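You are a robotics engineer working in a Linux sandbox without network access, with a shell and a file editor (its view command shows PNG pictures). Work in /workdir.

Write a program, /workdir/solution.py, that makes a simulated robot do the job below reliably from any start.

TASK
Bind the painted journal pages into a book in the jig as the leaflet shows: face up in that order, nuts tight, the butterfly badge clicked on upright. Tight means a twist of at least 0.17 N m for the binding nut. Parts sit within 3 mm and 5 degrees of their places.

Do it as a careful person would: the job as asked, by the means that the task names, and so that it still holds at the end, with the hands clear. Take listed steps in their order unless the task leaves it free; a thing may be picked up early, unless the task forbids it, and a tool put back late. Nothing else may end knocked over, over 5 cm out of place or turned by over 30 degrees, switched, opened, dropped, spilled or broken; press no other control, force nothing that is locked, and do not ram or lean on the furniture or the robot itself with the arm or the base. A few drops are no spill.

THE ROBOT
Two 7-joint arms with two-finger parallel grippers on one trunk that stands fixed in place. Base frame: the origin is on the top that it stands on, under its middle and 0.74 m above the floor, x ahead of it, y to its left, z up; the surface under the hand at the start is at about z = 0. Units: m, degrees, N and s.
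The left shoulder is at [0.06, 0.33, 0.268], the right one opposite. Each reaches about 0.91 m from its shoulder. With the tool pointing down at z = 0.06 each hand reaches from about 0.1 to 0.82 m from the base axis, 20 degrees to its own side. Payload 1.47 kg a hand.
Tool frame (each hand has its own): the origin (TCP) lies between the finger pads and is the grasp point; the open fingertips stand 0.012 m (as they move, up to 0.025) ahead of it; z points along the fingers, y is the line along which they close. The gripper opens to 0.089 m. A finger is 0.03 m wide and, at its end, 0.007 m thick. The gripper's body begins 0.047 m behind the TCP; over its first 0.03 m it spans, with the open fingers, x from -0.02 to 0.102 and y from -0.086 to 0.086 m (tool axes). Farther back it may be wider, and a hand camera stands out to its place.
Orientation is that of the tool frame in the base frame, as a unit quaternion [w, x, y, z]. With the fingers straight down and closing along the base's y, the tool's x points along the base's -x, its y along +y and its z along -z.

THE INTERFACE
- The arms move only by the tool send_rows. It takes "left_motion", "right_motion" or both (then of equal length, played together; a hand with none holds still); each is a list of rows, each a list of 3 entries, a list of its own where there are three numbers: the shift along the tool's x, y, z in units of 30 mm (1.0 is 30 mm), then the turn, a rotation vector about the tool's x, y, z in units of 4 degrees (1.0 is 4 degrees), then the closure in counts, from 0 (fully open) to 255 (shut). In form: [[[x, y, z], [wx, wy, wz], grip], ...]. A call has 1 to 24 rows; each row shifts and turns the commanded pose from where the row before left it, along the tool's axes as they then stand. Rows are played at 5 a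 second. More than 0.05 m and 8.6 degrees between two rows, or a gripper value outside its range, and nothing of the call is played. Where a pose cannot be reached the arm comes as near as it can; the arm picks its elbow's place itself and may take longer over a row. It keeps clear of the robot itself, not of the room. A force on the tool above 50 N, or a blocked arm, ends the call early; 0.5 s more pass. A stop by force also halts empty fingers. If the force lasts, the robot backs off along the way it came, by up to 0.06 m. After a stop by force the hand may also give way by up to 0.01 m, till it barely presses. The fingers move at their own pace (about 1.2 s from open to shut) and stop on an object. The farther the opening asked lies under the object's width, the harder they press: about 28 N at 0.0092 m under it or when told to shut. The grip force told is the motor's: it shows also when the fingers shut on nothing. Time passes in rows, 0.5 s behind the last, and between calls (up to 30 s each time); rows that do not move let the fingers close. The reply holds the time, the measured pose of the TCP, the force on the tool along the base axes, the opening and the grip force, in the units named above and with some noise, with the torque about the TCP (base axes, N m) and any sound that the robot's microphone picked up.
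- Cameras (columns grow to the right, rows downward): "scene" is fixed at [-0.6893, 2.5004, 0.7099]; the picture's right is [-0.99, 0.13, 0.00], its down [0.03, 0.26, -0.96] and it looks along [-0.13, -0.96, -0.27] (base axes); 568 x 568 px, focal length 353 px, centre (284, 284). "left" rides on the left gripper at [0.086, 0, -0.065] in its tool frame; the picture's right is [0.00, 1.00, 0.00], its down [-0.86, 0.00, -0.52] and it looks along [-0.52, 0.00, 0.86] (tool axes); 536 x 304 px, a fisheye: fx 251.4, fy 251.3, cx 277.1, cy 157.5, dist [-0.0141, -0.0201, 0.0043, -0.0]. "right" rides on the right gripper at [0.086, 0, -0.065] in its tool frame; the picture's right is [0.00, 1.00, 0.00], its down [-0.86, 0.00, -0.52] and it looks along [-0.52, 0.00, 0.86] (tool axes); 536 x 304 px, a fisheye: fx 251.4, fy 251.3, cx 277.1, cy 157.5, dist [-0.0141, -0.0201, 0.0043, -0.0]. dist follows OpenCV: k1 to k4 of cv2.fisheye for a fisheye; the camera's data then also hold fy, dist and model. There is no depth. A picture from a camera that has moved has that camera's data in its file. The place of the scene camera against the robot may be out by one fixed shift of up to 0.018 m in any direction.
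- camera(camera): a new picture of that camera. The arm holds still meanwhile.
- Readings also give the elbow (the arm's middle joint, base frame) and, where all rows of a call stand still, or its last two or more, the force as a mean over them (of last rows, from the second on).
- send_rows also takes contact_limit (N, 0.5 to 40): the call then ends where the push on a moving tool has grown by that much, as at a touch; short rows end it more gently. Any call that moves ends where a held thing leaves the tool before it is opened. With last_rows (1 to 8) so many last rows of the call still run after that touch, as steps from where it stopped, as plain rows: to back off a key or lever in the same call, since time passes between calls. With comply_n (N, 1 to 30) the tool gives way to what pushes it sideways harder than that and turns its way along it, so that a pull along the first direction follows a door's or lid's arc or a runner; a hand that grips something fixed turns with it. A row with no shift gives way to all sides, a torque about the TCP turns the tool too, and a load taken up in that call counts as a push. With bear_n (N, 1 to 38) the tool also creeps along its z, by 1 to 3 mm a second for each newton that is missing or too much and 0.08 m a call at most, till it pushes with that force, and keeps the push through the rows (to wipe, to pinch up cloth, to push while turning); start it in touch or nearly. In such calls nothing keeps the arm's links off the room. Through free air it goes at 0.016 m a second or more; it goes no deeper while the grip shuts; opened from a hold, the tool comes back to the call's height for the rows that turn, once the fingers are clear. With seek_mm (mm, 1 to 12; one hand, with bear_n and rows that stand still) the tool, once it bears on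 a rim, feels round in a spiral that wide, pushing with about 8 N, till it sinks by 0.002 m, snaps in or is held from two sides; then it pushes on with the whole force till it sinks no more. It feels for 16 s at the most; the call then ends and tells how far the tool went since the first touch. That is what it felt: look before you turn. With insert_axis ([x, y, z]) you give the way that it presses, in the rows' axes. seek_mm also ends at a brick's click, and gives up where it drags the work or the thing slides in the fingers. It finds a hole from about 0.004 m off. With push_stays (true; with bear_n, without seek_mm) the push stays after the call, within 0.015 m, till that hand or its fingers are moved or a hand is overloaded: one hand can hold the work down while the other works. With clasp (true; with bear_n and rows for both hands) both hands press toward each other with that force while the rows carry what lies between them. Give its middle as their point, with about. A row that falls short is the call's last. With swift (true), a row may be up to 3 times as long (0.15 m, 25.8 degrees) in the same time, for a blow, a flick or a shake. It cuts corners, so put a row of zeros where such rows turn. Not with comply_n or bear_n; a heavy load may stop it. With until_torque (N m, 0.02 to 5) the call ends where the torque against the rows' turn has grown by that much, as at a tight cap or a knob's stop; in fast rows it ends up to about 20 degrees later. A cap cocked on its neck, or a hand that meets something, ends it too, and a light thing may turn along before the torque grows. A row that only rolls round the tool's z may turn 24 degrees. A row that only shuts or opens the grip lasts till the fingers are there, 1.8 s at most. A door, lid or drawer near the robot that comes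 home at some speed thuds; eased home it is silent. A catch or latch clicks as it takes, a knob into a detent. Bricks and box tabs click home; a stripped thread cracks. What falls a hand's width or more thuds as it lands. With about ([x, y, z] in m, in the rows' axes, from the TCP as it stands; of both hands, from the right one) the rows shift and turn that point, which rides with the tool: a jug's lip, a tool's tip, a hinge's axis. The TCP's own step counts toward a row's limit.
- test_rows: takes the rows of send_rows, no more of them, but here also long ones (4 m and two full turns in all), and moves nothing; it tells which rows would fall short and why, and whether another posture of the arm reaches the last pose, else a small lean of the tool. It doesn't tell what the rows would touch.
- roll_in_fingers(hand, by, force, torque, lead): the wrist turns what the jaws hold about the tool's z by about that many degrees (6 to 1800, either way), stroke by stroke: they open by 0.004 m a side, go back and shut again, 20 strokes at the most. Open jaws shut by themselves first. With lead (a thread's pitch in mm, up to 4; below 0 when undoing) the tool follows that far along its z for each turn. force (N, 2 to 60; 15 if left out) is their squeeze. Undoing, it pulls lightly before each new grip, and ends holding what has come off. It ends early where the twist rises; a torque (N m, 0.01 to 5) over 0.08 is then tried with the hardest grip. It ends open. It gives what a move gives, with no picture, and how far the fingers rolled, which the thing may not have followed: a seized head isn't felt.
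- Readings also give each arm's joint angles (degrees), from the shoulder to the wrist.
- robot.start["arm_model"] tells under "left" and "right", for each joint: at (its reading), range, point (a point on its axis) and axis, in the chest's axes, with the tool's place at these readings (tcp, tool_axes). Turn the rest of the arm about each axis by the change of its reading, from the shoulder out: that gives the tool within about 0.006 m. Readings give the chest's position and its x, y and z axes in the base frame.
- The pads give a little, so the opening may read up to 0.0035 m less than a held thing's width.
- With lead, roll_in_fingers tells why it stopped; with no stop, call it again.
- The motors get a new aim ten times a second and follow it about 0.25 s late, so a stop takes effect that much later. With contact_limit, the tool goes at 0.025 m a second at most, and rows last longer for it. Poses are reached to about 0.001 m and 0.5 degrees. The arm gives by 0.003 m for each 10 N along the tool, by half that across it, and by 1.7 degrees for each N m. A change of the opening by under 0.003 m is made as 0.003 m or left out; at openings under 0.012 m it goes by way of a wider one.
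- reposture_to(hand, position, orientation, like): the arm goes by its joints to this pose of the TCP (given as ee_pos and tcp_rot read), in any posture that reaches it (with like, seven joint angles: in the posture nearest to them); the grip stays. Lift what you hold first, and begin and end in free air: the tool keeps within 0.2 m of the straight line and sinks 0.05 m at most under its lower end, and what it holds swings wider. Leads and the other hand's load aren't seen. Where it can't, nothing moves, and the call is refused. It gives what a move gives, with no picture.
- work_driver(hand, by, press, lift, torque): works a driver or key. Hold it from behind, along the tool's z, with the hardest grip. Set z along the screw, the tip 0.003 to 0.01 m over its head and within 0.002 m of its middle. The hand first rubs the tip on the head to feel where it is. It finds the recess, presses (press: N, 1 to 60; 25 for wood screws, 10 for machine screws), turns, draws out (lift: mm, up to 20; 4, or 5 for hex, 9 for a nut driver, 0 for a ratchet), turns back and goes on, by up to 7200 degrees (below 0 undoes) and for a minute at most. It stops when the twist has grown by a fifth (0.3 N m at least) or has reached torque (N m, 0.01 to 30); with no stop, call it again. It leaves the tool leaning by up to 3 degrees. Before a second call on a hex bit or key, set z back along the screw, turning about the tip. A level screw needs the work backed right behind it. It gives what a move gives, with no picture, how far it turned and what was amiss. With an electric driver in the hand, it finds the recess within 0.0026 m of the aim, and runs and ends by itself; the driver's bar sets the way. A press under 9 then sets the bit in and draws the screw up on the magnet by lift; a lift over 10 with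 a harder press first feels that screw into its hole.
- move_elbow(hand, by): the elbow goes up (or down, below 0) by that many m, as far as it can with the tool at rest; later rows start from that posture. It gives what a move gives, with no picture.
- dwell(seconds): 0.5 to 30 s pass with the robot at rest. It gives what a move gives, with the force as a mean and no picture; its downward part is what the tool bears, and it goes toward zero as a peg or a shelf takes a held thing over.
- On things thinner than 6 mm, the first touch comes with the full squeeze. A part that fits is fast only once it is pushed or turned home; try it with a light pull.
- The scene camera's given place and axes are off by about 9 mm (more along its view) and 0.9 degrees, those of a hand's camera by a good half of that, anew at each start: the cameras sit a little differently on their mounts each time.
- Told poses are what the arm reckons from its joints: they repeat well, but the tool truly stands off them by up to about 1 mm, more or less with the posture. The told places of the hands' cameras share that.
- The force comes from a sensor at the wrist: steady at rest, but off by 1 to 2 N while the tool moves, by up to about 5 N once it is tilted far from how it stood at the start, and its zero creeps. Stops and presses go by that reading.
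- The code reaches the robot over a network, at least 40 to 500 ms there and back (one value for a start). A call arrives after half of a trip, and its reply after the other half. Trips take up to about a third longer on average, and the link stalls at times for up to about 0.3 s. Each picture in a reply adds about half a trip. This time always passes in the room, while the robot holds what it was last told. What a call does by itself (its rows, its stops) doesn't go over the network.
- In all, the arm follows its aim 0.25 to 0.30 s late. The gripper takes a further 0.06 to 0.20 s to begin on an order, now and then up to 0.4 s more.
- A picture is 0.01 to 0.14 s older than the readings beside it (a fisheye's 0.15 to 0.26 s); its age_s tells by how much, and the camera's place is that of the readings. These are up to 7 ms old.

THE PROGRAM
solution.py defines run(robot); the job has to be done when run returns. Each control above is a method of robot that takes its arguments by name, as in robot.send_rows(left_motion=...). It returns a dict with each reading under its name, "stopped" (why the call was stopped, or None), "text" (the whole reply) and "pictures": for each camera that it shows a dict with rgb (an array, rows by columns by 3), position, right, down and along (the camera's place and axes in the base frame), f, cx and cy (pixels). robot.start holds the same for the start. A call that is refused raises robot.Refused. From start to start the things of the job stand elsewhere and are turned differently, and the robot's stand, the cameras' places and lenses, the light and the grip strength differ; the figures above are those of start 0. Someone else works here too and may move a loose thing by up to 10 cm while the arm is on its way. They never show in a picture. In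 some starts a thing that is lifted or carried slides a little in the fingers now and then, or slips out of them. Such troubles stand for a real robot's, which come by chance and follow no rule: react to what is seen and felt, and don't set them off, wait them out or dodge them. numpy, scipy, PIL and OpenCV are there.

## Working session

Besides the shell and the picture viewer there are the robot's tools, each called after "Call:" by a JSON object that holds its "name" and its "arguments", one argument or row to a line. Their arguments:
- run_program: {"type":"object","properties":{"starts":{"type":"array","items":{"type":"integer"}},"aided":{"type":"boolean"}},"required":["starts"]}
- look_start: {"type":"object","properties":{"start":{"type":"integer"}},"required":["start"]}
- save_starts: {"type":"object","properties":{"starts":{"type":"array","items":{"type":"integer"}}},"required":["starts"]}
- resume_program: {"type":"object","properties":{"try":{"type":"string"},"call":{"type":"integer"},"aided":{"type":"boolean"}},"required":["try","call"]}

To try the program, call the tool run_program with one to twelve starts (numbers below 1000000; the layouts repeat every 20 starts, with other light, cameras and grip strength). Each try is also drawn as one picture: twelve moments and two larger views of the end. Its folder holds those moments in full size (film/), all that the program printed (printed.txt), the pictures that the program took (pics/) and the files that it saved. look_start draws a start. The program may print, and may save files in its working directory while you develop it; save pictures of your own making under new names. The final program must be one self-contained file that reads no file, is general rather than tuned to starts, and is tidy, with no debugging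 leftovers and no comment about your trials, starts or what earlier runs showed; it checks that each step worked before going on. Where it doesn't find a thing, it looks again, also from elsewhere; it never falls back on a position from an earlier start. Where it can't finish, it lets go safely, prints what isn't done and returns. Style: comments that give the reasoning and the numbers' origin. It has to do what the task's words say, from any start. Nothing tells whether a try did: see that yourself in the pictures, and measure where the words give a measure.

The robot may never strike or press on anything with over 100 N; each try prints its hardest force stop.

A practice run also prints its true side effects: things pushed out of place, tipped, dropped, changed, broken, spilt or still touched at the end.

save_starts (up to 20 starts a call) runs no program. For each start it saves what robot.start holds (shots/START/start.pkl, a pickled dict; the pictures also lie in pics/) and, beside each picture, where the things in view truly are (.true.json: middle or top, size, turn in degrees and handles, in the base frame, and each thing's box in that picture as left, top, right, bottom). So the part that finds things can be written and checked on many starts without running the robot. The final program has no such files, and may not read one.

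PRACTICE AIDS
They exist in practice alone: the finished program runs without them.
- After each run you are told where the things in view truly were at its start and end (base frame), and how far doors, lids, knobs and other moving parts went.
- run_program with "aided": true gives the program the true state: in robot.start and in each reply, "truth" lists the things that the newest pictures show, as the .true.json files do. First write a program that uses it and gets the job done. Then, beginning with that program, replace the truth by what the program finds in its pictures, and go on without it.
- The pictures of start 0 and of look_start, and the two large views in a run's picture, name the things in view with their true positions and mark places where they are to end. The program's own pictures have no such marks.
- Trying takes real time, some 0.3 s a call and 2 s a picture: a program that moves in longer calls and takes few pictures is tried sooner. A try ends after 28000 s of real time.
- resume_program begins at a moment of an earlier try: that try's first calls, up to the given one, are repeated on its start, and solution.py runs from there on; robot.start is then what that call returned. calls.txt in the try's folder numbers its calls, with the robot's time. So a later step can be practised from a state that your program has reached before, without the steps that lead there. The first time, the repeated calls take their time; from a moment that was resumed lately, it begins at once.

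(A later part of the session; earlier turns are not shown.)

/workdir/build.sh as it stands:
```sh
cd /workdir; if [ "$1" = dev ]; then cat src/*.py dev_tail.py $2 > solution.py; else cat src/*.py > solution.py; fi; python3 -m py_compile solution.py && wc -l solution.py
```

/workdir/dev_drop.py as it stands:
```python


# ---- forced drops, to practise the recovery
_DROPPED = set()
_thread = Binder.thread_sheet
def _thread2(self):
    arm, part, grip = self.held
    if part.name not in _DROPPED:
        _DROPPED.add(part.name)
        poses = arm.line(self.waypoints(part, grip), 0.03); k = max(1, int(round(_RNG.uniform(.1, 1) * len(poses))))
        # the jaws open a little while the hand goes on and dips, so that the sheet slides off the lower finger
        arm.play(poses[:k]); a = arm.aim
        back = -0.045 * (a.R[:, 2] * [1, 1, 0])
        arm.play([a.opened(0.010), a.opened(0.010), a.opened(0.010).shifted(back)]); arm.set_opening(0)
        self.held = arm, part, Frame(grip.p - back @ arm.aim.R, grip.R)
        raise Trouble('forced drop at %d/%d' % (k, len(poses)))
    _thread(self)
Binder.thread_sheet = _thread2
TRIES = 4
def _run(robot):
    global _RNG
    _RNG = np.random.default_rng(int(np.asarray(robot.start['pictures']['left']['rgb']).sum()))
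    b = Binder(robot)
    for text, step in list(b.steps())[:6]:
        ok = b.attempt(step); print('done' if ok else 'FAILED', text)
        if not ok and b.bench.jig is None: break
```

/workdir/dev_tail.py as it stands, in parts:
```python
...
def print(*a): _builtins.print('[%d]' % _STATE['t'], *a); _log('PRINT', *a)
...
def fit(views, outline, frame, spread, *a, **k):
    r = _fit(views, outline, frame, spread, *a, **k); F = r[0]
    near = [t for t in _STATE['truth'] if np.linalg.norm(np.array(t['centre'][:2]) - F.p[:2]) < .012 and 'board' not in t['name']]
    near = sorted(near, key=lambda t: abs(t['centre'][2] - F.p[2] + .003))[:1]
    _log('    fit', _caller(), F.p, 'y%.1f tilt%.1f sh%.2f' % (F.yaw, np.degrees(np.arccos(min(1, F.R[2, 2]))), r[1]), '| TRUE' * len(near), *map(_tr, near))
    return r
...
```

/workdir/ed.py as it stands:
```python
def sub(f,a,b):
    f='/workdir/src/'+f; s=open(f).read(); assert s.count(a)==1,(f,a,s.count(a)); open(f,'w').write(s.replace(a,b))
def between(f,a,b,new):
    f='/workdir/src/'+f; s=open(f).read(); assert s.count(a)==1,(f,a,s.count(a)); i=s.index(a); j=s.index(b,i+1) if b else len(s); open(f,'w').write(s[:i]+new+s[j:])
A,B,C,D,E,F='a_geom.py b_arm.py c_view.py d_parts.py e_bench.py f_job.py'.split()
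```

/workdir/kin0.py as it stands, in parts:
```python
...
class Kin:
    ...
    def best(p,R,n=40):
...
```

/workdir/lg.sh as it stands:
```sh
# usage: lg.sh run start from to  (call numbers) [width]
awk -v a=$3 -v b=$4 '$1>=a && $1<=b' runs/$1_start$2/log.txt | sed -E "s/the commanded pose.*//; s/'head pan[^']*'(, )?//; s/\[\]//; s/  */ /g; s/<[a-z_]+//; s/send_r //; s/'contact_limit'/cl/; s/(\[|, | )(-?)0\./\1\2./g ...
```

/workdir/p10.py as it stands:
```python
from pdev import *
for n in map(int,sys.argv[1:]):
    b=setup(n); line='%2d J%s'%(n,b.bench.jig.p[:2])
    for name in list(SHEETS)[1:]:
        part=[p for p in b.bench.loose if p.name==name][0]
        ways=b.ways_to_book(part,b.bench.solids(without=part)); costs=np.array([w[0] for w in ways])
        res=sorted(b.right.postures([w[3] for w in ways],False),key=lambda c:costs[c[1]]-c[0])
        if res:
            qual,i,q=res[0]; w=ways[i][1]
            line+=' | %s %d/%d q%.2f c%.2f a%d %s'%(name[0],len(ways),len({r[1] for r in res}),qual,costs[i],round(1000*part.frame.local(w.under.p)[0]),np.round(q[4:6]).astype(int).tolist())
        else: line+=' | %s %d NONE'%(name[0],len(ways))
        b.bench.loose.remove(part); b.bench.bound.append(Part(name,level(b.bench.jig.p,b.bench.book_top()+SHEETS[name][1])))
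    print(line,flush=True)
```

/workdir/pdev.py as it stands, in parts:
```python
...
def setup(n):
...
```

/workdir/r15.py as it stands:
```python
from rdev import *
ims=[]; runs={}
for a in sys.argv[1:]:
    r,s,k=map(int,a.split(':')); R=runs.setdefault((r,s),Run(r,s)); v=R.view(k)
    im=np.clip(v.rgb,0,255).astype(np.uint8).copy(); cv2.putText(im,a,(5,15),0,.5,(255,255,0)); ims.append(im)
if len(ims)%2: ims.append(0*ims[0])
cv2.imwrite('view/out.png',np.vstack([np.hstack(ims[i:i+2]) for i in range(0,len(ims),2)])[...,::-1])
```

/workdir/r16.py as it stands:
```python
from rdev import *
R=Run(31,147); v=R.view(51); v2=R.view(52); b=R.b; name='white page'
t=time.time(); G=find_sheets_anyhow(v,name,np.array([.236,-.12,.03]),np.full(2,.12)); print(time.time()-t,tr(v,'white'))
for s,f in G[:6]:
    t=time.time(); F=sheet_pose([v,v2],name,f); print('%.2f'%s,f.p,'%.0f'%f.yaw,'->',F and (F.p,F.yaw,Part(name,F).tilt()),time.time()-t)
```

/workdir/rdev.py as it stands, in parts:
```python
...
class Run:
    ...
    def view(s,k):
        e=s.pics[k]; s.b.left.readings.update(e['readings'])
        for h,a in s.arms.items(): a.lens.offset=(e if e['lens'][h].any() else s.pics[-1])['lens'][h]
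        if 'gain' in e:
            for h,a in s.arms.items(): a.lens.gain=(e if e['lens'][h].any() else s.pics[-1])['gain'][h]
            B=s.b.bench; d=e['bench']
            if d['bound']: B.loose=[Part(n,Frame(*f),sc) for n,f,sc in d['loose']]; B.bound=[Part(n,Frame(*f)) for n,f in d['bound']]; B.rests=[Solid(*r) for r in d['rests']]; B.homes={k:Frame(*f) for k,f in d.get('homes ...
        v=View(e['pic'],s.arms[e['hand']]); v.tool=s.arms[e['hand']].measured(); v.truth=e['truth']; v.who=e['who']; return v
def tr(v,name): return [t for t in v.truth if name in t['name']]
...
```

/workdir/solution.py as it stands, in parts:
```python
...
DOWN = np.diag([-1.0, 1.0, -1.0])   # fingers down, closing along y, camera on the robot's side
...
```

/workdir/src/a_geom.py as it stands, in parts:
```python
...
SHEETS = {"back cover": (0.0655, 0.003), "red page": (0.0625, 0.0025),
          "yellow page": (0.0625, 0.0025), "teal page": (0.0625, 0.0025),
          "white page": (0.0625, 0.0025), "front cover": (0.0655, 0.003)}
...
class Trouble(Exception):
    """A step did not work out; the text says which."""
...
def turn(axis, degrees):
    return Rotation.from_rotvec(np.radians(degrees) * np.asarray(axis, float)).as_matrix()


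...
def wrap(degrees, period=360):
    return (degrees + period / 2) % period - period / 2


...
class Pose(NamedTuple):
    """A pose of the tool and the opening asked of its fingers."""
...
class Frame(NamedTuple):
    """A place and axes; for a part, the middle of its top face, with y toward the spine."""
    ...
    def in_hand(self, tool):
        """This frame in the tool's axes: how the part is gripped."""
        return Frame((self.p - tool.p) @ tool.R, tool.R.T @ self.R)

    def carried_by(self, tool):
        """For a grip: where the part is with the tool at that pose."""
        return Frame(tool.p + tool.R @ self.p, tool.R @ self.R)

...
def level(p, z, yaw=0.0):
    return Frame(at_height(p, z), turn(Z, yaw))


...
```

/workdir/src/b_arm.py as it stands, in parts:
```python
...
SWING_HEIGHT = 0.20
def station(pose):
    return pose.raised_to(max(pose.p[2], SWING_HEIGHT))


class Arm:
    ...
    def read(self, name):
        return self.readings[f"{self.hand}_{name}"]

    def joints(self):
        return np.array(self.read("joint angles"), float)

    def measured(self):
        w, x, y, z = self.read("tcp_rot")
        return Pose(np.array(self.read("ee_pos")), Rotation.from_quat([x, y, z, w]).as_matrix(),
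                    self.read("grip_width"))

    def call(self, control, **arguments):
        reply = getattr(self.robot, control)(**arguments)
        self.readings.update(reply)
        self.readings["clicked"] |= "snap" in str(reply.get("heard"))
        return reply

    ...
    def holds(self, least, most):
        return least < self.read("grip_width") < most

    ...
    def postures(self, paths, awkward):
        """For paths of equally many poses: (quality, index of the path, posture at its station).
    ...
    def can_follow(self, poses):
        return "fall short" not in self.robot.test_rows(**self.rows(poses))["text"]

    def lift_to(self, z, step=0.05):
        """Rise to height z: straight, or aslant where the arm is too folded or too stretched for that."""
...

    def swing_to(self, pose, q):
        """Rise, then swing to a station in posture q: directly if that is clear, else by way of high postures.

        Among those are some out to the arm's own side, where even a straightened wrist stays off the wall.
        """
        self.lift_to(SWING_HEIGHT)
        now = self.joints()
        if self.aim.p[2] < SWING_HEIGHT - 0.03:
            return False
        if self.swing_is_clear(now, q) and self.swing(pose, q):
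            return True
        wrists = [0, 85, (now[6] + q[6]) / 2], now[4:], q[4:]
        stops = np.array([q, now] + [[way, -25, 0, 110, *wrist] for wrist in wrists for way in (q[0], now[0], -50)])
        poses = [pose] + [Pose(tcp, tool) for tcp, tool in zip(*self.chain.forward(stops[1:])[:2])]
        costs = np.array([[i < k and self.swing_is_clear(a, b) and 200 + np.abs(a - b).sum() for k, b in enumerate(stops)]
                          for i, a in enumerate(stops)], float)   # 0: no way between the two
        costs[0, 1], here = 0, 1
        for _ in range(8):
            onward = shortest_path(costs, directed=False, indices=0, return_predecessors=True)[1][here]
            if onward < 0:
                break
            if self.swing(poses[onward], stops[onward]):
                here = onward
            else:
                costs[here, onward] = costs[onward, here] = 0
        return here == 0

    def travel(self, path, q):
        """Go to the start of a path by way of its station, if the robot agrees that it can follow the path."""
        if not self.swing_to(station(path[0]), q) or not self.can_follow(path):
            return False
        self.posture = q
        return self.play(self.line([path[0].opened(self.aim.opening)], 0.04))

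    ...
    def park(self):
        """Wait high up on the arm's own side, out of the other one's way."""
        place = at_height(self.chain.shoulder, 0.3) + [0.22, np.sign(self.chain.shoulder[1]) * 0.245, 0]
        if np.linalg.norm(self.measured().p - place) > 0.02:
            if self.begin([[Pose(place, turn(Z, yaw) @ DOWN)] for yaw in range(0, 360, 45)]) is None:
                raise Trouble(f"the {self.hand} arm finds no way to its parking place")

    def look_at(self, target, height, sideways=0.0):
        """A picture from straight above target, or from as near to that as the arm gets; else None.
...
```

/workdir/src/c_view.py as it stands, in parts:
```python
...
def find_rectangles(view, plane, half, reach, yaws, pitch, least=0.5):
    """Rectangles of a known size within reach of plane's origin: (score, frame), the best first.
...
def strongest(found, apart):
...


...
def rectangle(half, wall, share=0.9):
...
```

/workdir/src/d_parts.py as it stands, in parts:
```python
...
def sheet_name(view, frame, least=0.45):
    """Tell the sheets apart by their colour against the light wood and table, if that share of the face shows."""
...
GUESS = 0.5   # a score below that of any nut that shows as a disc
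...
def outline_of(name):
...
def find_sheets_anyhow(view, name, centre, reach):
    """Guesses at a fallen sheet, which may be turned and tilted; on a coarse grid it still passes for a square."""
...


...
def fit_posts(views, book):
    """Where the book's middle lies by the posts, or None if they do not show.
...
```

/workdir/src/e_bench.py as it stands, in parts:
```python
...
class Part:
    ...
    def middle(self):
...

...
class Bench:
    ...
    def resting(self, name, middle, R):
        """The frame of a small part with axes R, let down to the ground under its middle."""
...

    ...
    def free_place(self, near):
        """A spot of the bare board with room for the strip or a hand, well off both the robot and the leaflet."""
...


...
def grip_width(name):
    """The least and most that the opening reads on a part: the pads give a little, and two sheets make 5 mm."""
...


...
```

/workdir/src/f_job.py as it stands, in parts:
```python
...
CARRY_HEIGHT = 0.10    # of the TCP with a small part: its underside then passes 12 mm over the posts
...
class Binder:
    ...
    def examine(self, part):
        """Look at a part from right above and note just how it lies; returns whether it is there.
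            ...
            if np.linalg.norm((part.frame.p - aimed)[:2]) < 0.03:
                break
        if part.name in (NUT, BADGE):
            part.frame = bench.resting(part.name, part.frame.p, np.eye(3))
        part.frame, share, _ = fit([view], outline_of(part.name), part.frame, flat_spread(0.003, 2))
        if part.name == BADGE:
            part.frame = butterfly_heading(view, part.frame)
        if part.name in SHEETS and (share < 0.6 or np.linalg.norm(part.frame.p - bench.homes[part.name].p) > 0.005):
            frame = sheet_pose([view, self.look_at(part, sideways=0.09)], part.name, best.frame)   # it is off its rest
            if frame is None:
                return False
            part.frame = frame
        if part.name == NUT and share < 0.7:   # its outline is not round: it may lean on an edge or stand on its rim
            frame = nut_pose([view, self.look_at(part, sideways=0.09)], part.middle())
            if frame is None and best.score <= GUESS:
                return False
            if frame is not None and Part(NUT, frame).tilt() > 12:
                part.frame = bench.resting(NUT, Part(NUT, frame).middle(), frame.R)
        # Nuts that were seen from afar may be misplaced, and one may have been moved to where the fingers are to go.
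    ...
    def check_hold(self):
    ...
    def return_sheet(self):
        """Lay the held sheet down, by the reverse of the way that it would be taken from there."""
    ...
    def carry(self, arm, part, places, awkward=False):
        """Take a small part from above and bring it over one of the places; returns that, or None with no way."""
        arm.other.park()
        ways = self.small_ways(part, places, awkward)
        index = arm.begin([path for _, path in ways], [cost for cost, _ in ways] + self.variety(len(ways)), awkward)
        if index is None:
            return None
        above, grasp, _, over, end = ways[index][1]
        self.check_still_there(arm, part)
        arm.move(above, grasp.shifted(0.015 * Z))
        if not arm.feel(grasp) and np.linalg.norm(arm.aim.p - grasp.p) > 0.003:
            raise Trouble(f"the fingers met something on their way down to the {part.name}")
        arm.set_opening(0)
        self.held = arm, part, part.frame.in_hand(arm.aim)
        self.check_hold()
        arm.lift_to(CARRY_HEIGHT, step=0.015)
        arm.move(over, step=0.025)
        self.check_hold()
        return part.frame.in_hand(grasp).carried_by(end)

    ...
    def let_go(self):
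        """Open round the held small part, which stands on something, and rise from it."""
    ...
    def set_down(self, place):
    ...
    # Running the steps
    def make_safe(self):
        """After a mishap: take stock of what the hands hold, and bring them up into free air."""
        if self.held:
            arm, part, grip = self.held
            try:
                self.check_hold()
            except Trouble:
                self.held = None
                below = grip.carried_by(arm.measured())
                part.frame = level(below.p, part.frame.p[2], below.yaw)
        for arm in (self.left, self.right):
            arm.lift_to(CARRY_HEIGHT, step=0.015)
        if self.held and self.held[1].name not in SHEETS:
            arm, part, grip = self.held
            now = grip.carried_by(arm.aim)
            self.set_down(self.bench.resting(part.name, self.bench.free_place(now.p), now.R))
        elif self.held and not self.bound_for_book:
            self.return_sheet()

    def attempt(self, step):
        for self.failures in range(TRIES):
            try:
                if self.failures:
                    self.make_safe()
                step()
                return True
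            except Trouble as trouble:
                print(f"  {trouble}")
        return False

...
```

```bash
cd /workdir && python3 - <<'EOF'
from ed import *
between(D,"def find_sheets_anyhow(","def fit_posts(",'''def find_sheets_anyhow(view, name, centre, reach):
    """Guesses at a fallen sheet, which may be turned and tilted; on a coarse grid it still passes for a square."""
    found = [item for z in (0.012, 0.024, 0.036, 0.048) for item in find_rectangles(
        view, level(centre, z), np.full(2, SHEETS[name][0]), reach, np.arange(-45, 45, 4), 0.004)]
    return [(GUESS * score, frame) for score, frame in strongest(found, 0.012)[:40] if sheet_name(view, frame) == name]


def sheet_pose(views, name, near):
    """The frame of a sheet that lies anyhow, face up, by its edges in two views; None if they do not show."""
    half, thick = SHEETS[name]
    camera = views[0].camera().p
    tilts = [np.eye(3)] + [turn(turn(Z, way) @ X, tilt) for tilt in (7, 14, 21, 28) for way in range(0, 360, 30)]

    def squares(near, heights, tilts, reach, yaws, pitch):
        found = []
        for z, tilt in product(heights, tilts):
            plane = Frame(camera + (near.p - camera) * (camera[2] - z) / (camera[2] - near.p[2]), tilt @ turn(Z, near.yaw))
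            found += find_rectangles(views[0], plane, np.full(2, half), np.full(2, reach), yaws, pitch, 0.4)[:1]
        return [frame for _, frame in sorted(found, key=lambda item: -item[0]) if sheet_name(views[0], frame) == name]

    # First roughly at any turn, then finely.
    rough = squares(near, (0.02, 0.035, 0.05), tilts[:1] + tilts[13:25:2] + tilts[37:], 0.028, np.arange(-45, 45, 5), 0.004)
    found = squares((*rough, near)[0], np.arange(0.012, 0.066, 0.006), tilts, 0.016, (-6, -3, 0, 3, 6), 0.002)
    if not found:
        return None
    spread = np.array([0.005, 0.005, 0.005, 0.1, 0.1, 0.05])
    fits = [fit(views, rectangle(np.full(2, half), thick), frame, spread, reaches=(5, 3, 2, 1.5)) for frame in found[:12]]
    square = max(fits, key=lambda result: result[1])[0]
    # The holes tell which of the four edges is the spine.
    fits = [fit(views, outline_of(name), Frame(square.p, square.R @ turn(Z, 90 * k)), spread, reaches=(2, 1.5)) for k in range(4)]
    frame, share, _ = max(fits, key=lambda result: result[1])
    return frame if share > 0.5 else None


''')
EOF
python3 r16.py
cat > r17.py <<'EOF'
# replay all fallen-sheet poses
from rdev import *
import re,os
cases=[]
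for d in sorted(glob.glob('runs/03[0-9]_start*')):
    run,start=map(int,re.findall(r'\d+',d)); L=open(d+'/log.txt').read().split('\n'); k=None
    for l in L:
        m=re.search(r'camera \w+ #(\d+)',l)
        if m: k=int(m.group(1))
        m=re.search(r' pose (\w+ \w+) (None|\[)',l)
        if m: cases.append((run,start,k,m.group(1),m.group(2)!='None'))
part,parts=int(sys.argv[1]),int(sys.argv[2]); last=None
for run,start,k,name,was in cases[part::parts]:
    if last!=(run,start): R=Run(run,start); last=(run,start)
    v2=R.view(k); v=R.view(k-1); t=tr(v,name.split()[0])
    if not t: print(run,start,k,name,'no truth'); continue
    t=t[0]; t0=time.time(); aimed=v.camera().p
    b=R.b; p=Part(name,level(aimed,.03)); views=iter([v]*3); b.look_at=lambda part,sideways=0: v2 if sideways else next(views)
    b.bench.homes.setdefault(name,level((0,0),0)); b.bench.loose.append(p)
    ok=b.examine(p); F=p.frame
    err=np.linalg.norm(p.middle()-t['centre'])
    if not ok or err>.003 or abs(wrap(F.yaw-90-t['yaw']))>3 or abs(p.tilt()-t['tilt'])>3 or not was:
        print(run,start,k,name,'was',was,'now',ok,'err %.1f yaw %.0f/%.0f tilt %.0f/%.0f'%(1000*err,F.yaw,t['yaw']+90,p.tilt(),t['tilt']),'%.0fs'%(time.time()-t0),flush=True)
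print(len(cases[part::parts]),'cases')
EOF
```

```text
0.4367024898529053 [{'name': 'white intention page', 'centre': [0.299, -0.104, 0.045], 'size': [0.125, 0.125, 0.002], 'yaw': -105.0, 'tilt': 29, 'foot_top_z': [0.009, 0.082]}]
0.34 [ 0.236 -0.12   0.036] 3 -> None 5.5188188552856445
0.31 [ 0.2439 -0.1213  0.024 ] -9 -> None 5.656863451004028
0.30 [ 0.204  -0.1217  0.036 ] 3 -> None 5.490013837814331
0.29 [ 0.2968 -0.1057  0.036 ] -37 -> (array([ 0.2995, -0.1049,  0.0478]), np.float64(-17.42914212383272), np.float64(29.41155707518975)) 5.296160936355591
0.29 [ 0.2856 -0.1073  0.048 ] -37 -> (array([ 0.2995, -0.1049,  0.0478]), np.float64(-17.433527358393786), np.float64(29.443085682279943)) 5.280803203582764
0.29 [ 0.256  -0.1203  0.024 ] -1 -> None 5.360307455062866
```

```bash
cd /workdir && python3 - <<'EOF'
from ed import *
sub(F,'''            frame = sheet_pose([view, self.look_at(part, sideways=0.09)], part.name, best.frame)   # it is off its rest
            if frame is None:
''','''            views = [view, self.look_at(part, sideways=0.09)]   # it is off its rest, and may be tilted
            guesses = [(0, best.frame), *strongest(find_sheets_anyhow(view, part.name, aimed, np.full(2, 0.12)), 0.025)[:4]]
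            frame = next(filter(None, (sheet_pose(views, part.name, guess) for _, guess in guesses)), None)
            if frame is None:
''')
between(F,"    def make_safe(self):","    def attempt(",'''    def make_safe(self):
        """After a mishap: bring the hands up into free air, and put down what cannot go on to the book."""
        for arm in (self.left, self.right):
            arm.lift_to(CARRY_HEIGHT, step=0.015)
        if not self.held:
            return
        arm, part, grip = self.held
        arm.call("dwell", seconds=1.5)   # empty fingers are shut by then
        now = grip.carried_by(arm.measured())
        if arm.read("grip_width") < 0.001:
            self.held, part.frame = None, level(now.p, part.frame.p[2], now.yaw)   # it is to be sought below the hand
        elif part.name not in SHEETS:
            self.set_down(self.bench.resting(part.name, self.bench.free_place(now.p), now.R))
        elif not (self.bound_for_book and arm.holds(*grip_width(part.name))):
            self.return_sheet()

''')
sub(F,'''        self.held = arm, part, part.frame.in_hand(arm.aim)
        self.check_hold()
        arm.lift_to(CARRY_HEIGHT, step=0.015)
''','''        self.held = arm, part, part.frame.in_hand(arm.aim)
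        if not arm.holds(*grip_width(part.name)):
            self.let_go()
            raise Trouble(f"the jaws did not shut on the {part.name} as it was seen")
        arm.lift_to(CARRY_HEIGHT, step=0.015)
''')
EOF
(timeout 570 python3 r17.py 0 2 > o0.txt 2>&1 & timeout 570 python3 r17.py 1 2 > o1.txt 2>&1; wait); cat o0.txt o1.txt
```

```text
30 129 54 teal page was True now True err 1.3 yaw -6/-5 tilt 4/0 6s
31 147 63 white page was False now True err 1.8 yaw -17/-15 tilt 29/29 29s
31 147 83 white page was False now True err 66.0 yaw -0/-15 tilt 2/29 6s
55 cases
30 127 50 teal page was True now True err 3.0 yaw -1/-1 tilt 32/32 6s
30 129 52 teal page was True now True err 1.2 yaw -6/-5 tilt 3/0 6s
31 145 80 white page was True now True err 1.9 yaw 12/9 tilt 23/23 6s
31 147 52 white page was False now True err 1.9 yaw -17/-15 tilt 29/29 18s
31 147 73 white page was False now True err 1.8 yaw -17/-15 tilt 29/29 17s
31 151 47 teal page was True now True err 5.4 yaw -8/-7 tilt 13/18 6s
31 157 32 yellow page was True now True err 1.7 yaw -17/-14 tilt 30/30 6s
54 cases
```

```bash
cd /workdir && python3 - <<'EOF'
from ed import *
sub(D,"def sheet_pose(views, name, near):","def sheet_pose(views, name, guesses):")
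between(D,"    # First roughly at any turn, then finely.","    square = max(fits,",'''    starts = []
    for near in guesses:   # first roughly at any turn, then finely
        rough = squares(near, (0.02, 0.035, 0.05), tilts[:1] + tilts[13:25:2] + tilts[37:], 0.028, np.arange(-45, 45, 5), 0.004)
        starts += squares((*rough, near)[0], np.arange(0.012, 0.066, 0.006), tilts, 0.016, (-6, -3, 0, 3, 6), 0.002)[:12]
    if not starts:
        return None
    spread = np.array([0.005, 0.005, 0.005, 0.1, 0.1, 0.05])
    fits = [fit(views, rectangle(np.full(2, half), thick), frame, spread, reaches=(5, 3, 2, 1.5)) for frame in starts]
''')
sub(F,'''            guesses = [(0, best.frame), *strongest(find_sheets_anyhow(view, part.name, aimed, np.full(2, 0.12)), 0.025)[:4]]
            frame = next(filter(None, (sheet_pose(views, part.name, guess) for _, guess in guesses)), None)
''','''            guesses = strongest([(best.score, best.frame), *find_sheets_anyhow(view, part.name, aimed, np.full(2, 0.12))], 0.025)
            frame = sheet_pose(views, part.name, [frame for _, frame in guesses[:4]])
''')
EOF
sed -i 's/\[part::parts\]/[part::parts*2]/g' r17.py
(timeout 570 python3 r17.py 0 2 > o0.txt 2>&1 & timeout 570 python3 r17.py 1 2 > o1.txt 2>&1; wait); cat o0.txt o1.txt; sh build.sh dev dev_drop.py
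```

```text
31 147 83 white page was False now True err 1.9 yaw -17/-15 tilt 29/29 22s
30 127 50 teal page was True now True err 3.0 yaw -1/-1 tilt 32/32 23s
31 147 52 white page was False now True err 1.9 yaw -17/-15 tilt 29/29 22s
2099 solution.py
```

```bash
cd /workdir && cat > p12.py <<'EOF'
from pdev import *
rng=np.random.default_rng(0)
for n in (2,5,9):
    b=setup(n); bad=0; tot=0; hops=[]; t0=time.time()
    for arm in (b.right,b.left):
        calls=[]; orig=arm.robot.reposture_to
        for _ in range(25):
            p=b.bench.jig.p+[rng.uniform(-.03,.15),rng.uniform(-.3,.3),0]; p[2]=.2
            Rr=turn(Z,rng.uniform(0,360))@turn(X,rng.uniform(0,80))@DOWN
            arm.other.park()
            res=arm.postures([[Pose(p,Rr)]],True)
            if not res: continue
            q=res[rng.integers(len(res))][2]
            x,y,z,w=Rotation.from_matrix(Rr).as_quat()
            b.readings.update({arm.hand+'_ee_pos':p,arm.hand+'_tcp_rot':[w,x,y,z],arm.hand+'_joint angles':q}); arm.aim=arm.measured()
            cnt=[0]; sw=arm.swing
            def swing(pose,qq): cnt[0]+=1; return sw(pose,qq)
            arm.swing=swing; tot+=1
            try: arm.park(); hops.append(cnt[0])
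            except Trouble: bad+=1; print(arm.hand,p,np.round(q))
            del arm.swing
        b.readings.update({k:v for k,v in arm.robot.start.items() if k.startswith(arm.hand)}); arm.aim=arm.measured(); arm.park()
    print(n,'stuck',bad,'of',tot,np.bincount(hops),time.time()-t0)
EOF
python3 p12.py
```

```text
left [ 0.429 -0.098  0.2  ] [-32.  24.  82. 138.  18.  -5.  41.]
2 stuck 1 of 42 [ 0 20 21] 5.296034097671509
left [0.334 0.11  0.2  ] [-111.   57.  130.  173.  -99.   24.  157.]
left [ 0.382 -0.256  0.2  ] [-94. -34. 140.  90.  59.  57.   5.]
5 stuck 2 of 45 [ 0 24 19] 6.873070001602173
right [ 0.24  -0.299  0.2  ] [157.  76. -99. 155.  11.  87.   8.]
left [ 0.373 -0.12   0.2  ] [-25.  54.  80. 111.  -6.  50.   8.]
left [ 0.325 -0.319  0.2  ] [-81. -35. 141. 114. -17. -23. 127.]
9 stuck 3 of 39 [ 0 13 23] 7.2980687618255615
```

```bash
cd /workdir && python3 - <<'EOF'
from ed import *
sub(B,'''    def swing_to(self, pose, q):
        """Rise, then swing to a station in posture q: directly if that is clear, else by way of high postures.
''','''    def swing_to(self, pose, q, height):
        """Rise, then swing to a station in posture q: directly if that is clear, else by way of high postures.
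''')
sub(B,'''        self.lift_to(SWING_HEIGHT)
        now = self.joints()
''','''        self.lift_to(height)
        now = self.joints()
''')
sub(B,'''        if not self.swing_to(station(path[0]), q) or not self.can_follow(path):
''','''        if not any(self.swing_to(station(path[0]), q, height) for height in (SWING_HEIGHT, 0.35)) or not self.can_follow(path):
''')
EOF
sh build.sh dev dev_drop.py
```

```text
2099 solution.py
```

Call:
{"name": "run_program", "arguments": {
  "starts": [140,142,145,147,149,154,158,153],
  "aided": true
}}

```text
start 140: the program ran to its end; ended at 1175 s after 601 calls; force stops 0; side effects: none; picture: runs/032_start140/film.png
truly, at the start (base frame, m): red painted page middle [0.253, -0.405, 0.03], turned -86.0 degrees; yellow butterfly page middle [0.409, 0.265, 0.03], turned -93.0 degrees; teal painted page middle [0.253, 0.265, 0.03], turned -88.0 degrees; white intention page middle [0.409, 0.11, 0.03], turned -95.0 degrees; front cover middle [0.409, -0.405, 0.033], turned -87.0 degrees; spine strip middle [0.266, -0.24, 0.022], turned -90.0 degrees; binding nut middle [0.219, 0.174, 0.015], turned -76.0 degrees; binding nut middle [0.273, 0.188, 0.015], turned -111.0 degrees; butterfly badge middle [0.395, 0.022, 0.015], turned -145.0 degrees; back cover middle [0.286, -0.07, 0.044], turned -90.0 degrees; binding leaflet middle [0.598, -0.07, 0.133], turned -90.0 degrees; binding board middle [0.331, -0.07, 0.018], turned -90.0 degrees
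truly, at the end (base frame, m): teal painted page middle [0.266, 0.104, 0.01], turned -156.0 degrees; white intention page middle [0.292, -0.112, 0.038], turned -85.0 degrees; front cover middle [0.286, -0.069, 0.043], turned -90.0 degrees; spine strip middle [0.266, -0.234, 0.022], turned -104.0 degrees; binding nut middle [0.219, 0.174, 0.015], turned -76.0 degrees; binding nut middle [0.271, 0.19, 0.015], turned -111.0 degrees; butterfly badge middle [0.395, 0.022, 0.015], turned -145.0 degrees; back cover middle [0.286, -0.07, 0.044], turned -90.0 degrees; binding board middle [0.331, -0.07, 0.018], turned -90.0 degrees; binding leaflet middle [0.598, -0.07, 0.133], turned -90.0 degrees; yellow brush cloth middle [0.311, 0.477, 0.021], its own corners [[0.232, 0.393, 0.004], [0.315, 0.458, 0.001], [0.359, 0.563, 0.001], [0.201, 0.465, 0.001]], 23% lying open
[132] done find the jig and the parts
[163]   forced drop at 3/12
[250] done lay the red page on the posts
[283]   forced drop at 6/15
[469] done lay the yellow page on the posts
[505]   forced drop at 7/15
[569]   there is no way to get a finger under the teal page
[638]   there is no way to get a finger under the teal page
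[704]   there is no way to get a finger under the teal page
[704] FAILED lay the teal page on the posts
[773]   forced drop at 1/10
[805] done lay the white page on the posts
[839]   forced drop at 7/11
[915]   the finger met something on its way under the front cover
[992]   the jaws did not shut on the front cover alone
[1175] done lay the front cover on the posts

start 142: the program ran to its end; ended at 1650 s after 821 calls; force stops 0; side effects: none; picture: runs/032_start142/film.png
truly, at the start (base frame, m): red painted page middle [0.253, -0.355, 0.03], turned -86.0 degrees; yellow butterfly page middle [0.409, 0.315, 0.03], turned -93.0 degrees; teal painted page middle [0.253, 0.315, 0.03], turned -88.0 degrees; white intention page middle [0.409, 0.16, 0.03], turned -95.0 degrees; front cover middle [0.409, -0.355, 0.033], turned -87.0 degrees; spine strip middle [0.266, -0.19, 0.022], turned -90.0 degrees; binding nut middle [0.161, 0.113, 0.006], turned 108.0 degrees; binding nut middle [0.277, -0.138, 0.015], turned 68.0 degrees; butterfly badge middle [0.412, -0.127, 0.015], turned 84.0 degrees; back cover middle [0.286, -0.02, 0.044], turned -90.0 degrees; binding board middle [0.331, -0.02, 0.018], turned -90.0 degrees; binding leaflet middle [0.598, -0.02, 0.133], turned -90.0 degrees
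truly, at the end (base frame, m): red painted page middle [0.287, -0.021, 0.033], turned -90.0 degrees; yellow butterfly page middle [0.286, -0.02, 0.036], turned -90.0 degrees; teal painted page middle [0.286, -0.021, 0.038], turned -90.0 degrees; white intention page middle [0.367, 0.035, 0.039], turned -104.0 degrees; front cover middle [0.409, -0.231, 0.013], turned -103.0 degrees; spine strip middle [0.266, -0.19, 0.022], turned -91.0 degrees; binding nut middle [0.161, 0.113, 0.006], turned 108.0 degrees; binding nut middle [0.277, -0.138, 0.015], turned 68.0 degrees; butterfly badge middle [0.412, -0.127, 0.015], turned 84.0 degrees; yellow brush cloth middle [0.311, 0.527, 0.021], its own corners [[0.232, 0.443, 0.004], [0.315, 0.508, 0.001], [0.359, 0.613, 0.001], [0.201, 0.515, 0.001]], 23% lying open; small blue canvas middle [0.591, -0.53, 0.009], turned -86.0 degrees; small green canvas middle [0.591, 0.47, 0.009], turned -176.0 degrees
[154] done find the jig and the parts
[190]   forced drop at 3/12
[301] done lay the red page on the posts
[343]   forced drop at 5/15
[435]   the jaws did not shut on the yellow page alone
[629] done lay the yellow page on the posts
[708]   forced drop at 13/16
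[847]   no teal page is to be seen
[1031] done lay the teal page on the posts
[1074]   forced drop at 6/10
[1203]   no white page is to be seen
[1306]   no white page is to be seen
[1416]   no white page is to be seen
[1416] FAILED lay the white page on the posts
[1456]   forced drop at 6/11
[1528]   the jaws did not shut on the front cover alone
[1591]   there is no way to get a finger under the front cover
[1649]   there is no way to get a finger under the front cover
[1649] FAILED lay the front cover on the posts

start 145: the program ran to its end; ended at 903 s after 525 calls; force stops 0; side effects: none; picture: runs/032_start145/film.png
truly, at the start (base frame, m): red painted page middle [0.203, -0.355, 0.03], turned -86.0 degrees; yellow butterfly page middle [0.359, 0.315, 0.03], turned -93.0 degrees; teal painted page middle [0.203, 0.315, 0.03], turned -88.0 degrees; white intention page middle [0.359, 0.16, 0.03], turned -95.0 degrees; front cover middle [0.359, -0.355, 0.033], turned -87.0 degrees; spine strip middle [0.216, -0.19, 0.022], turned -90.0 degrees; binding nut middle [0.14, 0.131, 0.015], turned 73.0 degrees; binding nut middle [0.235, 0.074, 0.015], turned 38.0 degrees; butterfly badge middle [0.384, -0.07, 0.015], turned -57.0 degrees; back cover middle [0.236, -0.02, 0.044], turned -90.0 degrees; binding leaflet middle [0.548, -0.02, 0.133], turned -90.0 degrees; binding board middle [0.281, -0.02, 0.018], turned -90.0 degrees; small blue canvas middle [0.541, -0.53, 0.009], turned -86.0 degrees
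truly, at the end (base frame, m): red painted page middle [0.236, -0.02, 0.033], turned -90.0 degrees; yellow butterfly page middle [0.236, -0.02, 0.036], turned -90.0 degrees; teal painted page middle [0.236, -0.02, 0.038], turned -90.0 degrees; front cover middle [0.236, -0.02, 0.045], turned -90.0 degrees; spine strip middle [0.215, -0.188, 0.022], turned -89.0 degrees; binding nut middle [0.14, 0.131, 0.015], turned 73.0 degrees; binding nut middle [0.235, 0.074, 0.015], turned 38.0 degrees; butterfly badge middle [0.384, -0.07, 0.015], turned -57.0 degrees; back cover middle [0.236, -0.02, 0.044], turned -90.0 degrees; binding board middle [0.281, -0.02, 0.018], turned -90.0 degrees; binding leaflet middle [0.548, -0.02, 0.133], turned -90.0 degrees; yellow brush cloth middle [0.261, 0.527, 0.021], its own corners [[0.182, 0.443, 0.004], [0.266, 0.508, 0.001], [0.309, 0.613, 0.001], [0.151, 0.515, 0.001]], 23% lying open
[133] done find the jig and the parts
[166]   forced drop at 2/12
[258] done lay the red page on the posts
[290]   forced drop at 7/15
[378] done lay the yellow page on the posts
[415]   forced drop at 8/15
[506] done lay the teal page on the posts
[541]   forced drop at 5/10
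[608]   the jaws did not shut on the white page alone
[689] done lay the white page on the posts
[723]   forced drop at 9/11
[903] done lay the front cover on the posts

start 147: the program ran to its end; ended at 870 s after 528 calls; force stops 0; side effects: none; picture: runs/032_start147/film.png
truly, at the start (base frame, m): red painted page middle [0.203, -0.455, 0.03], turned -86.0 degrees; yellow butterfly page middle [0.359, 0.215, 0.03], turned -93.0 degrees; teal painted page middle [0.203, 0.215, 0.03], turned -88.0 degrees; white intention page middle [0.359, 0.06, 0.03], turned -95.0 degrees; front cover middle [0.359, -0.455, 0.033], turned -87.0 degrees; spine strip middle [0.216, -0.29, 0.022], turned -90.0 degrees; binding nut middle [0.23, 0.121, 0.015], turned -14.0 degrees; binding nut middle [0.231, 0.08, 0.015], turned 90.0 degrees; butterfly badge middle [0.378, -0.094, 0.015], turned -46.0 degrees; back cover middle [0.236, -0.12, 0.044], turned -90.0 degrees; binding leaflet middle [0.548, -0.12, 0.133], turned -90.0 degrees; binding board middle [0.281, -0.12, 0.018], turned -90.0 degrees; small blue canvas middle [0.541, -0.63, 0.009], turned -86.0 degrees
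truly, at the end (base frame, m): red painted page middle [0.236, -0.12, 0.033], turned -90.0 degrees; yellow butterfly page middle [0.236, -0.121, 0.036], turned -90.0 degrees; front cover middle [0.235, -0.121, 0.045], turned -90.0 degrees; spine strip middle [0.216, -0.29, 0.022], turned -90.0 degrees; binding nut middle [0.23, 0.121, 0.015], turned -14.0 degrees; binding nut middle [0.231, 0.081, 0.015], turned 89.0 degrees; butterfly badge middle [0.387, -0.094, 0.015], turned -53.0 degrees; back cover middle [0.236, -0.12, 0.044], turned -90.0 degrees; binding board middle [0.281, -0.12, 0.018], turned -90.0 degrees; binding leaflet middle [0.548, -0.12, 0.133], turned -90.0 degrees; yellow brush cloth middle [0.261, 0.427, 0.021], its own corners [[0.182, 0.343, 0.004], [0.266, 0.408, 0.001], [0.309, 0.513, 0.001], [0.151, 0.415, 0.001]], 23% lying open
[132] done find the jig and the parts
[163]   forced drop at 2/12
[250] done lay the red page on the posts
[287]   forced drop at 11/15
[351]   the jaws did not shut on the yellow page alone
[429] done lay the yellow page on the posts
[464]   forced drop at 8/15
[551] done lay the teal page on the posts
[586]   forced drop at 8/11
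[650]   the jaws did not shut on the white page alone
[746] done lay the white page on the posts
[781]   forced drop at 2/11
[870] done lay the front cover on the posts

start 149: the program ran to its end; ended at 787 s after 2420 calls; force stops 0; side effects: none; picture: runs/032_start149/film.png
truly, at the start (base frame, m): red painted page middle [0.203, -0.405, 0.03], turned -86.0 degrees; yellow butterfly page middle [0.359, 0.265, 0.03], turned -93.0 degrees; teal painted page middle [0.203, 0.265, 0.03], turned -88.0 degrees; white intention page middle [0.359, 0.11, 0.03], turned -95.0 degrees; front cover middle [0.359, -0.405, 0.033], turned -87.0 degrees; spine strip middle [0.216, -0.24, 0.022], turned -90.0 degrees; binding nut middle [0.234, 0.078, 0.015], turned 41.0 degrees; butterfly badge middle [0.336, -0.197, 0.015], turned -119.0 degrees; binding leaflet middle [0.548, -0.07, 0.133], turned -90.0 degrees; binding board middle [0.281, -0.07, 0.018], turned -90.0 degrees; back cover middle [0.236, -0.07, 0.044], turned -90.0 degrees; small blue canvas middle [0.541, -0.58, 0.009], turned -86.0 degrees
truly, at the end (base frame, m): red painted page middle [0.219, -0.419, 0.03], turned -85.0 degrees; yellow butterfly page middle [0.359, 0.265, 0.03], turned -93.0 degrees; teal painted page middle [0.203, 0.265, 0.03], turned -88.0 degrees; white intention page middle [0.359, 0.11, 0.03], turned -95.0 degrees; front cover middle [0.359, -0.405, 0.033], turned -87.0 degrees; spine strip middle [0.216, -0.239, 0.022], turned -91.0 degrees; butterfly badge middle [0.336, -0.197, 0.015], turned -119.0 degrees; back cover middle [0.236, -0.07, 0.044], turned -90.0 degrees; binding board middle [0.281, -0.07, 0.018], turned -90.0 degrees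; small blue canvas middle [0.541, -0.58, 0.009], turned -86.0 degrees; binding leaflet middle [0.548, -0.07, 0.133], turned -90.0 degrees
[137] done find the jig and the parts
[171]   forced drop at 8/12
[285]   the left arm finds no way to its parking place
[313]   the left arm finds no way to its parking place
[340]   the left arm finds no way to its parking place
[340] FAILED lay the red page on the posts
[368]   the left arm finds no way to its parking place
[396]   the left arm finds no way to its parking place
[424]   the left arm finds no way to its parking place
[452]   the left arm finds no way to its parking place
[452] FAILED lay the yellow page on the posts
[479]   the left arm finds no way to its parking place
[507]   the left arm finds no way to its parking place
[535]   the left arm finds no way to its parking place
[563]   the left arm finds no way to its parking place
[563] FAILED lay the teal page on the posts
[591]   the left arm finds no way to its parking place
[619]   the left arm finds no way to its parking place
[647]   the left arm finds no way to its parking place
[674]   the left arm finds no way to its parking place
[674] FAILED lay the white page on the posts
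[702]   the left arm finds no way to its parking place
[730]   the left arm finds no way to its parking place
[758]   the left arm finds no way to its parking place
[786]   the left arm finds no way to its parking place
[786] FAILED lay the front cover on the posts

start 154: the program ran to its end; ended at 1211 s after 686 calls; force stops 0; side effects: none; picture: runs/032_start154/film.png
truly, at the start (base frame, m): red painted page middle [0.203, -0.405, 0.03], turned -86.0 degrees; yellow butterfly page middle [0.359, 0.265, 0.03], turned -93.0 degrees; teal painted page middle [0.203, 0.265, 0.03], turned -88.0 degrees; white intention page middle [0.359, 0.11, 0.03], turned -95.0 degrees; front cover middle [0.359, -0.405, 0.033], turned -87.0 degrees; spine strip middle [0.216, -0.24, 0.022], turned -90.0 degrees; butterfly badge middle [0.337, -0.178, 0.015], turned -92.0 degrees; binding leaflet middle [0.548, -0.07, 0.133], turned -90.0 degrees; small blue canvas middle [0.541, -0.58, 0.009], turned -86.0 degrees; binding board middle [0.281, -0.07, 0.018], turned -90.0 degrees; back cover middle [0.236, -0.07, 0.044], turned -90.0 degrees
truly, at the end (base frame, m): red painted page middle [0.236, -0.07, 0.033], turned -90.0 degrees; yellow butterfly page middle [0.237, -0.071, 0.036], turned -90.0 degrees; teal painted page middle [0.237, -0.07, 0.038], turned -90.0 degrees; front cover middle [0.236, -0.07, 0.045], turned -90.0 degrees; spine strip middle [0.216, -0.242, 0.022], turned -88.0 degrees; binding nut middle [0.128, 0.015, 0.015], turned -135.0 degrees; binding nut middle [0.155, 0.185, 0.015], turned 62.0 degrees; butterfly badge middle [0.338, -0.174, 0.015], turned -89.0 degrees; back cover middle [0.236, -0.07,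 0.044], turned -90.0 degrees; binding board middle [0.281, -0.07, 0.018], turned -90.0 degrees; binding leaflet middle [0.548, -0.07, 0.133], turned -90.0 degrees; yellow brush cloth middle [0.261, 0.477, 0.021], its own corners [[0.182, 0.393, 0.004], [0.266, 0.458, 0.001], [0.309, 0.563, 0.001], [0.151, 0.465, 0.001]], 23% lying open
[132] done find the jig and the parts
[166]   forced drop at 8/12
[245]   the jaws did not shut on the red page alone
[416] done lay the red page on the posts
[450]   forced drop at 9/15
[548] done lay the yellow page on the posts
[584]   forced drop at 8/15
[682] done lay the teal page on the posts
[719]   forced drop at 5/10
[777]   the jaws did not shut on the white page alone
[835]   the jaws did not shut on the white page alone
[996] done lay the white page on the posts
[1034]   forced drop at 9/11
[1210] done lay the front cover on the posts

start 158: the program ran to its end; ended at 1130 s after 619 calls; force stops 0; side effects: none; picture: runs/032_start158/film.png
truly, at the start (base frame, m): red painted page middle [0.203, -0.405, 0.03], turned -86.0 degrees; yellow butterfly page middle [0.359, 0.265, 0.03], turned -93.0 degrees; teal painted page middle [0.203, 0.265, 0.03], turned -88.0 degrees; white intention page middle [0.359, 0.11, 0.03], turned -95.0 degrees; front cover middle [0.359, -0.405, 0.033], turned -87.0 degrees; spine strip middle [0.216, -0.24, 0.022], turned -90.0 degrees; binding nut middle [0.118, -0.01, 0.011], turned -101.0 degrees; binding nut middle [0.176, -0.167, 0.015], turned 167.0 degrees; butterfly badge middle [0.407, -0.212, 0.015], turned -9.0 degrees; binding leaflet middle [0.548, -0.07, 0.133], turned -90.0 degrees; back cover middle [0.236, -0.07, 0.044], turned -90.0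 degrees; binding board middle [0.281, -0.07, 0.018], turned -90.0 degrees; small blue canvas middle [0.541, -0.58, 0.009], turned -86.0 degrees
truly, at the end (base frame, m): red painted page middle [0.237, -0.07, 0.033], turned -90.0 degrees; yellow butterfly page middle [0.237, -0.07, 0.036], turned -90.0 degrees; white intention page middle [0.25, 0.124, 0.01], turned -82.0 degrees; front cover middle [0.237, -0.07, 0.043], turned -90.0 degrees; spine strip middle [0.216, -0.238, 0.022], turned -92.0 degrees; binding nut middle [0.118, -0.01, 0.011], turned -101.0 degrees; binding nut middle [0.176, -0.167, 0.015], turned 167.0 degrees; butterfly badge middle [0.407, -0.212, 0.015], turned -9.0 degrees; back cover middle [0.236, -0.07, 0.044], turned -90.0 degrees; binding board middle [0.281, -0.07, 0.018], turned -90.0 degrees; binding leaflet middle [0.548, -0.07, 0.133], turned -90.0 degrees; yellow brush cloth middle [0.261, 0.477, 0.021], its own corners [[0.182, 0.393, 0.004], [0.266, 0.458, 0.001], [0.309, 0.563, 0.001], [0.151, 0.465, 0.001]], 23% lying open
[132] done find the jig and the parts
[165]   forced drop at 9/12
[339] done lay the red page on the posts
[375]   forced drop at 5/15
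[557] done lay the yellow page on the posts
[627]   forced drop at 5/16
[771] done lay the teal page on the posts
[805]   forced drop at 2/10
[862]   the jaws did not shut on the white page alone
[902]   there is no way to get a finger under the white page
[945]   there is no way to get a finger under the white page
[945] FAILED lay the white page on the posts
[985]   forced drop at 7/11
[1129] done lay the front cover on the posts

start 153: the program ran to its end; ended at 1044 s after 557 calls; force stops 0; side effects: none; picture: runs/032_start153/film.png
truly, at the start (base frame, m): red painted page middle [0.253, -0.405, 0.03], turned -86.0 degrees; yellow butterfly page middle [0.409, 0.265, 0.03], turned -93.0 degrees; teal painted page middle [0.253, 0.265, 0.03], turned -88.0 degrees; white intention page middle [0.409, 0.11, 0.03], turned -95.0 degrees; front cover middle [0.409, -0.405, 0.033], turned -87.0 degrees; spine strip middle [0.266, -0.24, 0.022], turned -90.0 degrees; binding nut middle [0.212, 0.149, 0.015], turned -73.0 degrees; binding nut middle [0.282, 0.156, 0.015], turned -111.0 degrees; butterfly badge middle [0.44, -0.017, 0.015], turned 101.0 degrees; back cover middle [0.286, -0.07, 0.044], turned -90.0 degrees; binding board middle [0.331, -0.07, 0.018], turned -90.0 degrees; binding leaflet middle [0.598, -0.07, 0.133], turned -90.0 degrees
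truly, at the end (base frame, m): red painted page middle [0.287, -0.07, 0.033], turned -90.0 degrees; yellow butterfly page middle [0.287, -0.07, 0.036], turned -90.0 degrees; teal painted page middle [0.287, -0.07, 0.038], turned -90.0 degrees; front cover middle [0.287, -0.07, 0.045], turned -90.0 degrees; spine strip middle [0.267, -0.242, 0.022], turned -89.0 degrees; binding nut middle [0.212, 0.149, 0.015], turned -73.0 degrees; binding nut middle [0.28, 0.163, 0.015], turned -116.0 degrees; butterfly badge middle [0.444, -0.017, 0.015], turned 98.0 degrees; back cover middle [0.287, -0.07, 0.044], turned -90.0 degrees; binding board middle [0.331, -0.07, 0.018], turned -90.0 degrees; binding leaflet middle [0.598, -0.07, 0.133], turned -90.0 degrees; yellow brush cloth middle [0.311, 0.477, 0.021], its own corners [[0.232, 0.393, 0.004], [0.315, 0.458, 0.001], [0.359, 0.563, 0.001], [0.201, 0.465, 0.001]], 23% lying open
[148] done find the jig and the parts
[185]   forced drop at 12/12
[371] done lay the red page on the posts
[408]   forced drop at 7/15
[606] done lay the yellow page on the posts
[645]   forced drop at 7/15
[741] done lay the teal page on the posts
[800]   forced drop at 7/10
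[883]   the white page did not go onto the posts
[912] done lay the white page on the posts
[952]   forced drop at 8/11
[1043] done lay the front cover on the posts
```

```bash
cd /workdir && sh lg.sh 032 149 120 152 330 | sed 's/ fit .*//' 
```

```text
 121 186.1 look_at camera right #20
 121 186.1 pose red page [ .3002 -.2335 .0234] y-0.1 tilt2.7 | TRUE red pa [.302 -.233 .024] y-90.0 t3 z[.019 .029]
 122 217.3 take_sheet<> r [.3875 -.2938 .1997] w .089 F [1.4 .0 -.9] 
 123 219.0 take_sheet<> repost r [.2794 -.5755 .3006] w .089 F [-.1 .3 -.1] [-49 -30 1 132 1 77 -94] 
 125 220.1 take_sheet<> r [.2797 -.5753 .2998] w .089 F [.2 .5 -.1] 
 126 229.5 take_sheet<> repost l [.454 .2286 .4514] w .089 F [-.1 .2 -.2] [14 -25 0 110 0 77 -94] 
 127 232.8 take_sheet<> repost l [.3015 -.1545 .1999] w .089 F [.0 .1 -.1] [28 2 33 130 37 26 30] 
 129 234.9 take_sheet<> l [.3018 -.1553 .1231] w .089 F [-.6 .0 .1] 
 131 236.0 check_still_there camera left #21
 131 236.0
 132 238.5 take_sheet<> l [.3024 -.1555 .0726] w .0262 F [-.2 .1 -.3] 
 133 240.7 take_sheet<> l {cl: 5} [.3011 -.1747 .0433] w .0262 F [-.3 .2 .2] 
 134 242.0 take_sheet<> l [.3025 -.1863 .0929] w .0262 F [-.3 .3 -.2] 
 135 243.4 take_sheet<> l [.3023 -.1868 .0933] w .0029 F [-.9 .1 .1] 
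 136 244.7 take_sheet<> l [.3026 -.1868 .1522] w .0026 F [-.2 .1 -.6] 
 137 247.1 return_sheet l [.2098 -.3407 .1524] w .0026 F [-.5 .2 -.4] 
 138 250.9 return_sheet l {cl: 5} [.21 -.3417 .0749] w .0026 F [-.8 .4 -.5] 
 139 252.2 withdraw l [.21 -.3416 .0748] w .0259 F [-.8 .5 -.4] 
 140 257.6 withdraw l [.2078 -.3193 .1228] w .0259 F [-.4 .2 .0] 
 141 258.6 look_at l [.2076 -.3192 .1225] w .0259 F [-.4 .4 -.1] [63 31 21 113 42 -8 38] ['left hand out of reach approached as far as the arm can: row 1 (row 1: the arm would meet the other arm; short by .038 m and .0 degrees)']
 142 258.6 look_at test_rows left hand would fall short: row 1 (row 1: the arm would meet the other arm; short by .084 m and .0 degrees; no clear posture reaches the last pose from here; it does with the tool turned by [-1.0 1
 143 258.6 look_at test_rows left hand would fall short: row 1 (row 1: the arm would meet the other arm; short by .083 m and .0 degrees; no clear posture reaches the last pose from here; it does with the tool turned by [-30.0 
 144 258.6 look_at test_rows left hand would fall short: row 1 (row 1: the arm would meet the other arm; short by .11 m and .0 degrees; another posture of the arm reaches the last pose)
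 145 258.6 look_at test_rows left hand would fall short: row 1 (row 1: the arm would meet the other arm; short by .11 m and .0 degrees; another posture of the arm reaches the last pose)
 146 258.6 look_at test_rows left hand would fall short: row 1 (row 1: the arm would meet the other arm; short by .173 m and .0 degrees; another posture of the arm reaches the last pose)
 147 259.9 look_at l [.2076 -.3193 .1226] w .0259 F [-.5 .2 -.1] [63 31 21 113 42 -8 38] ['left hand out of reach approached as far as the arm can: row 1 (row 1: the arm would meet the other arm; short by .046 m and .0 degrees)']
 148 259.9 look_at test_rows left hand would fall short: row 1 (row 1: the arm would meet the other arm; short by .245 m and .0 degrees; another posture of the arm reaches the last pose)
 149 259.9 look_at test_rows left hand would fall short: row 1 (row 1: the arm would meet the other arm; short by .245 m and .0 degrees; another posture of the arm reaches the last pose)
 150 259.9 look_at test_rows left hand would fall short: row 1 (row 1: the arm would meet the other arm; short by .322 m and .0 degrees; no clear posture reaches the last pose from here)
 151 259.9 look_at test_rows left hand would fall short: row 1 (row 1: the arm would meet the other arm; short by .322 m and .0 degrees; another posture of the arm reaches the last pose)
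 152 259.9 look_at test_rows left hand would fall short: row 1 (row 1: the arm would meet the other arm; short by .508 m and .0 degrees; no clear posture reaches the last pose from here)
```

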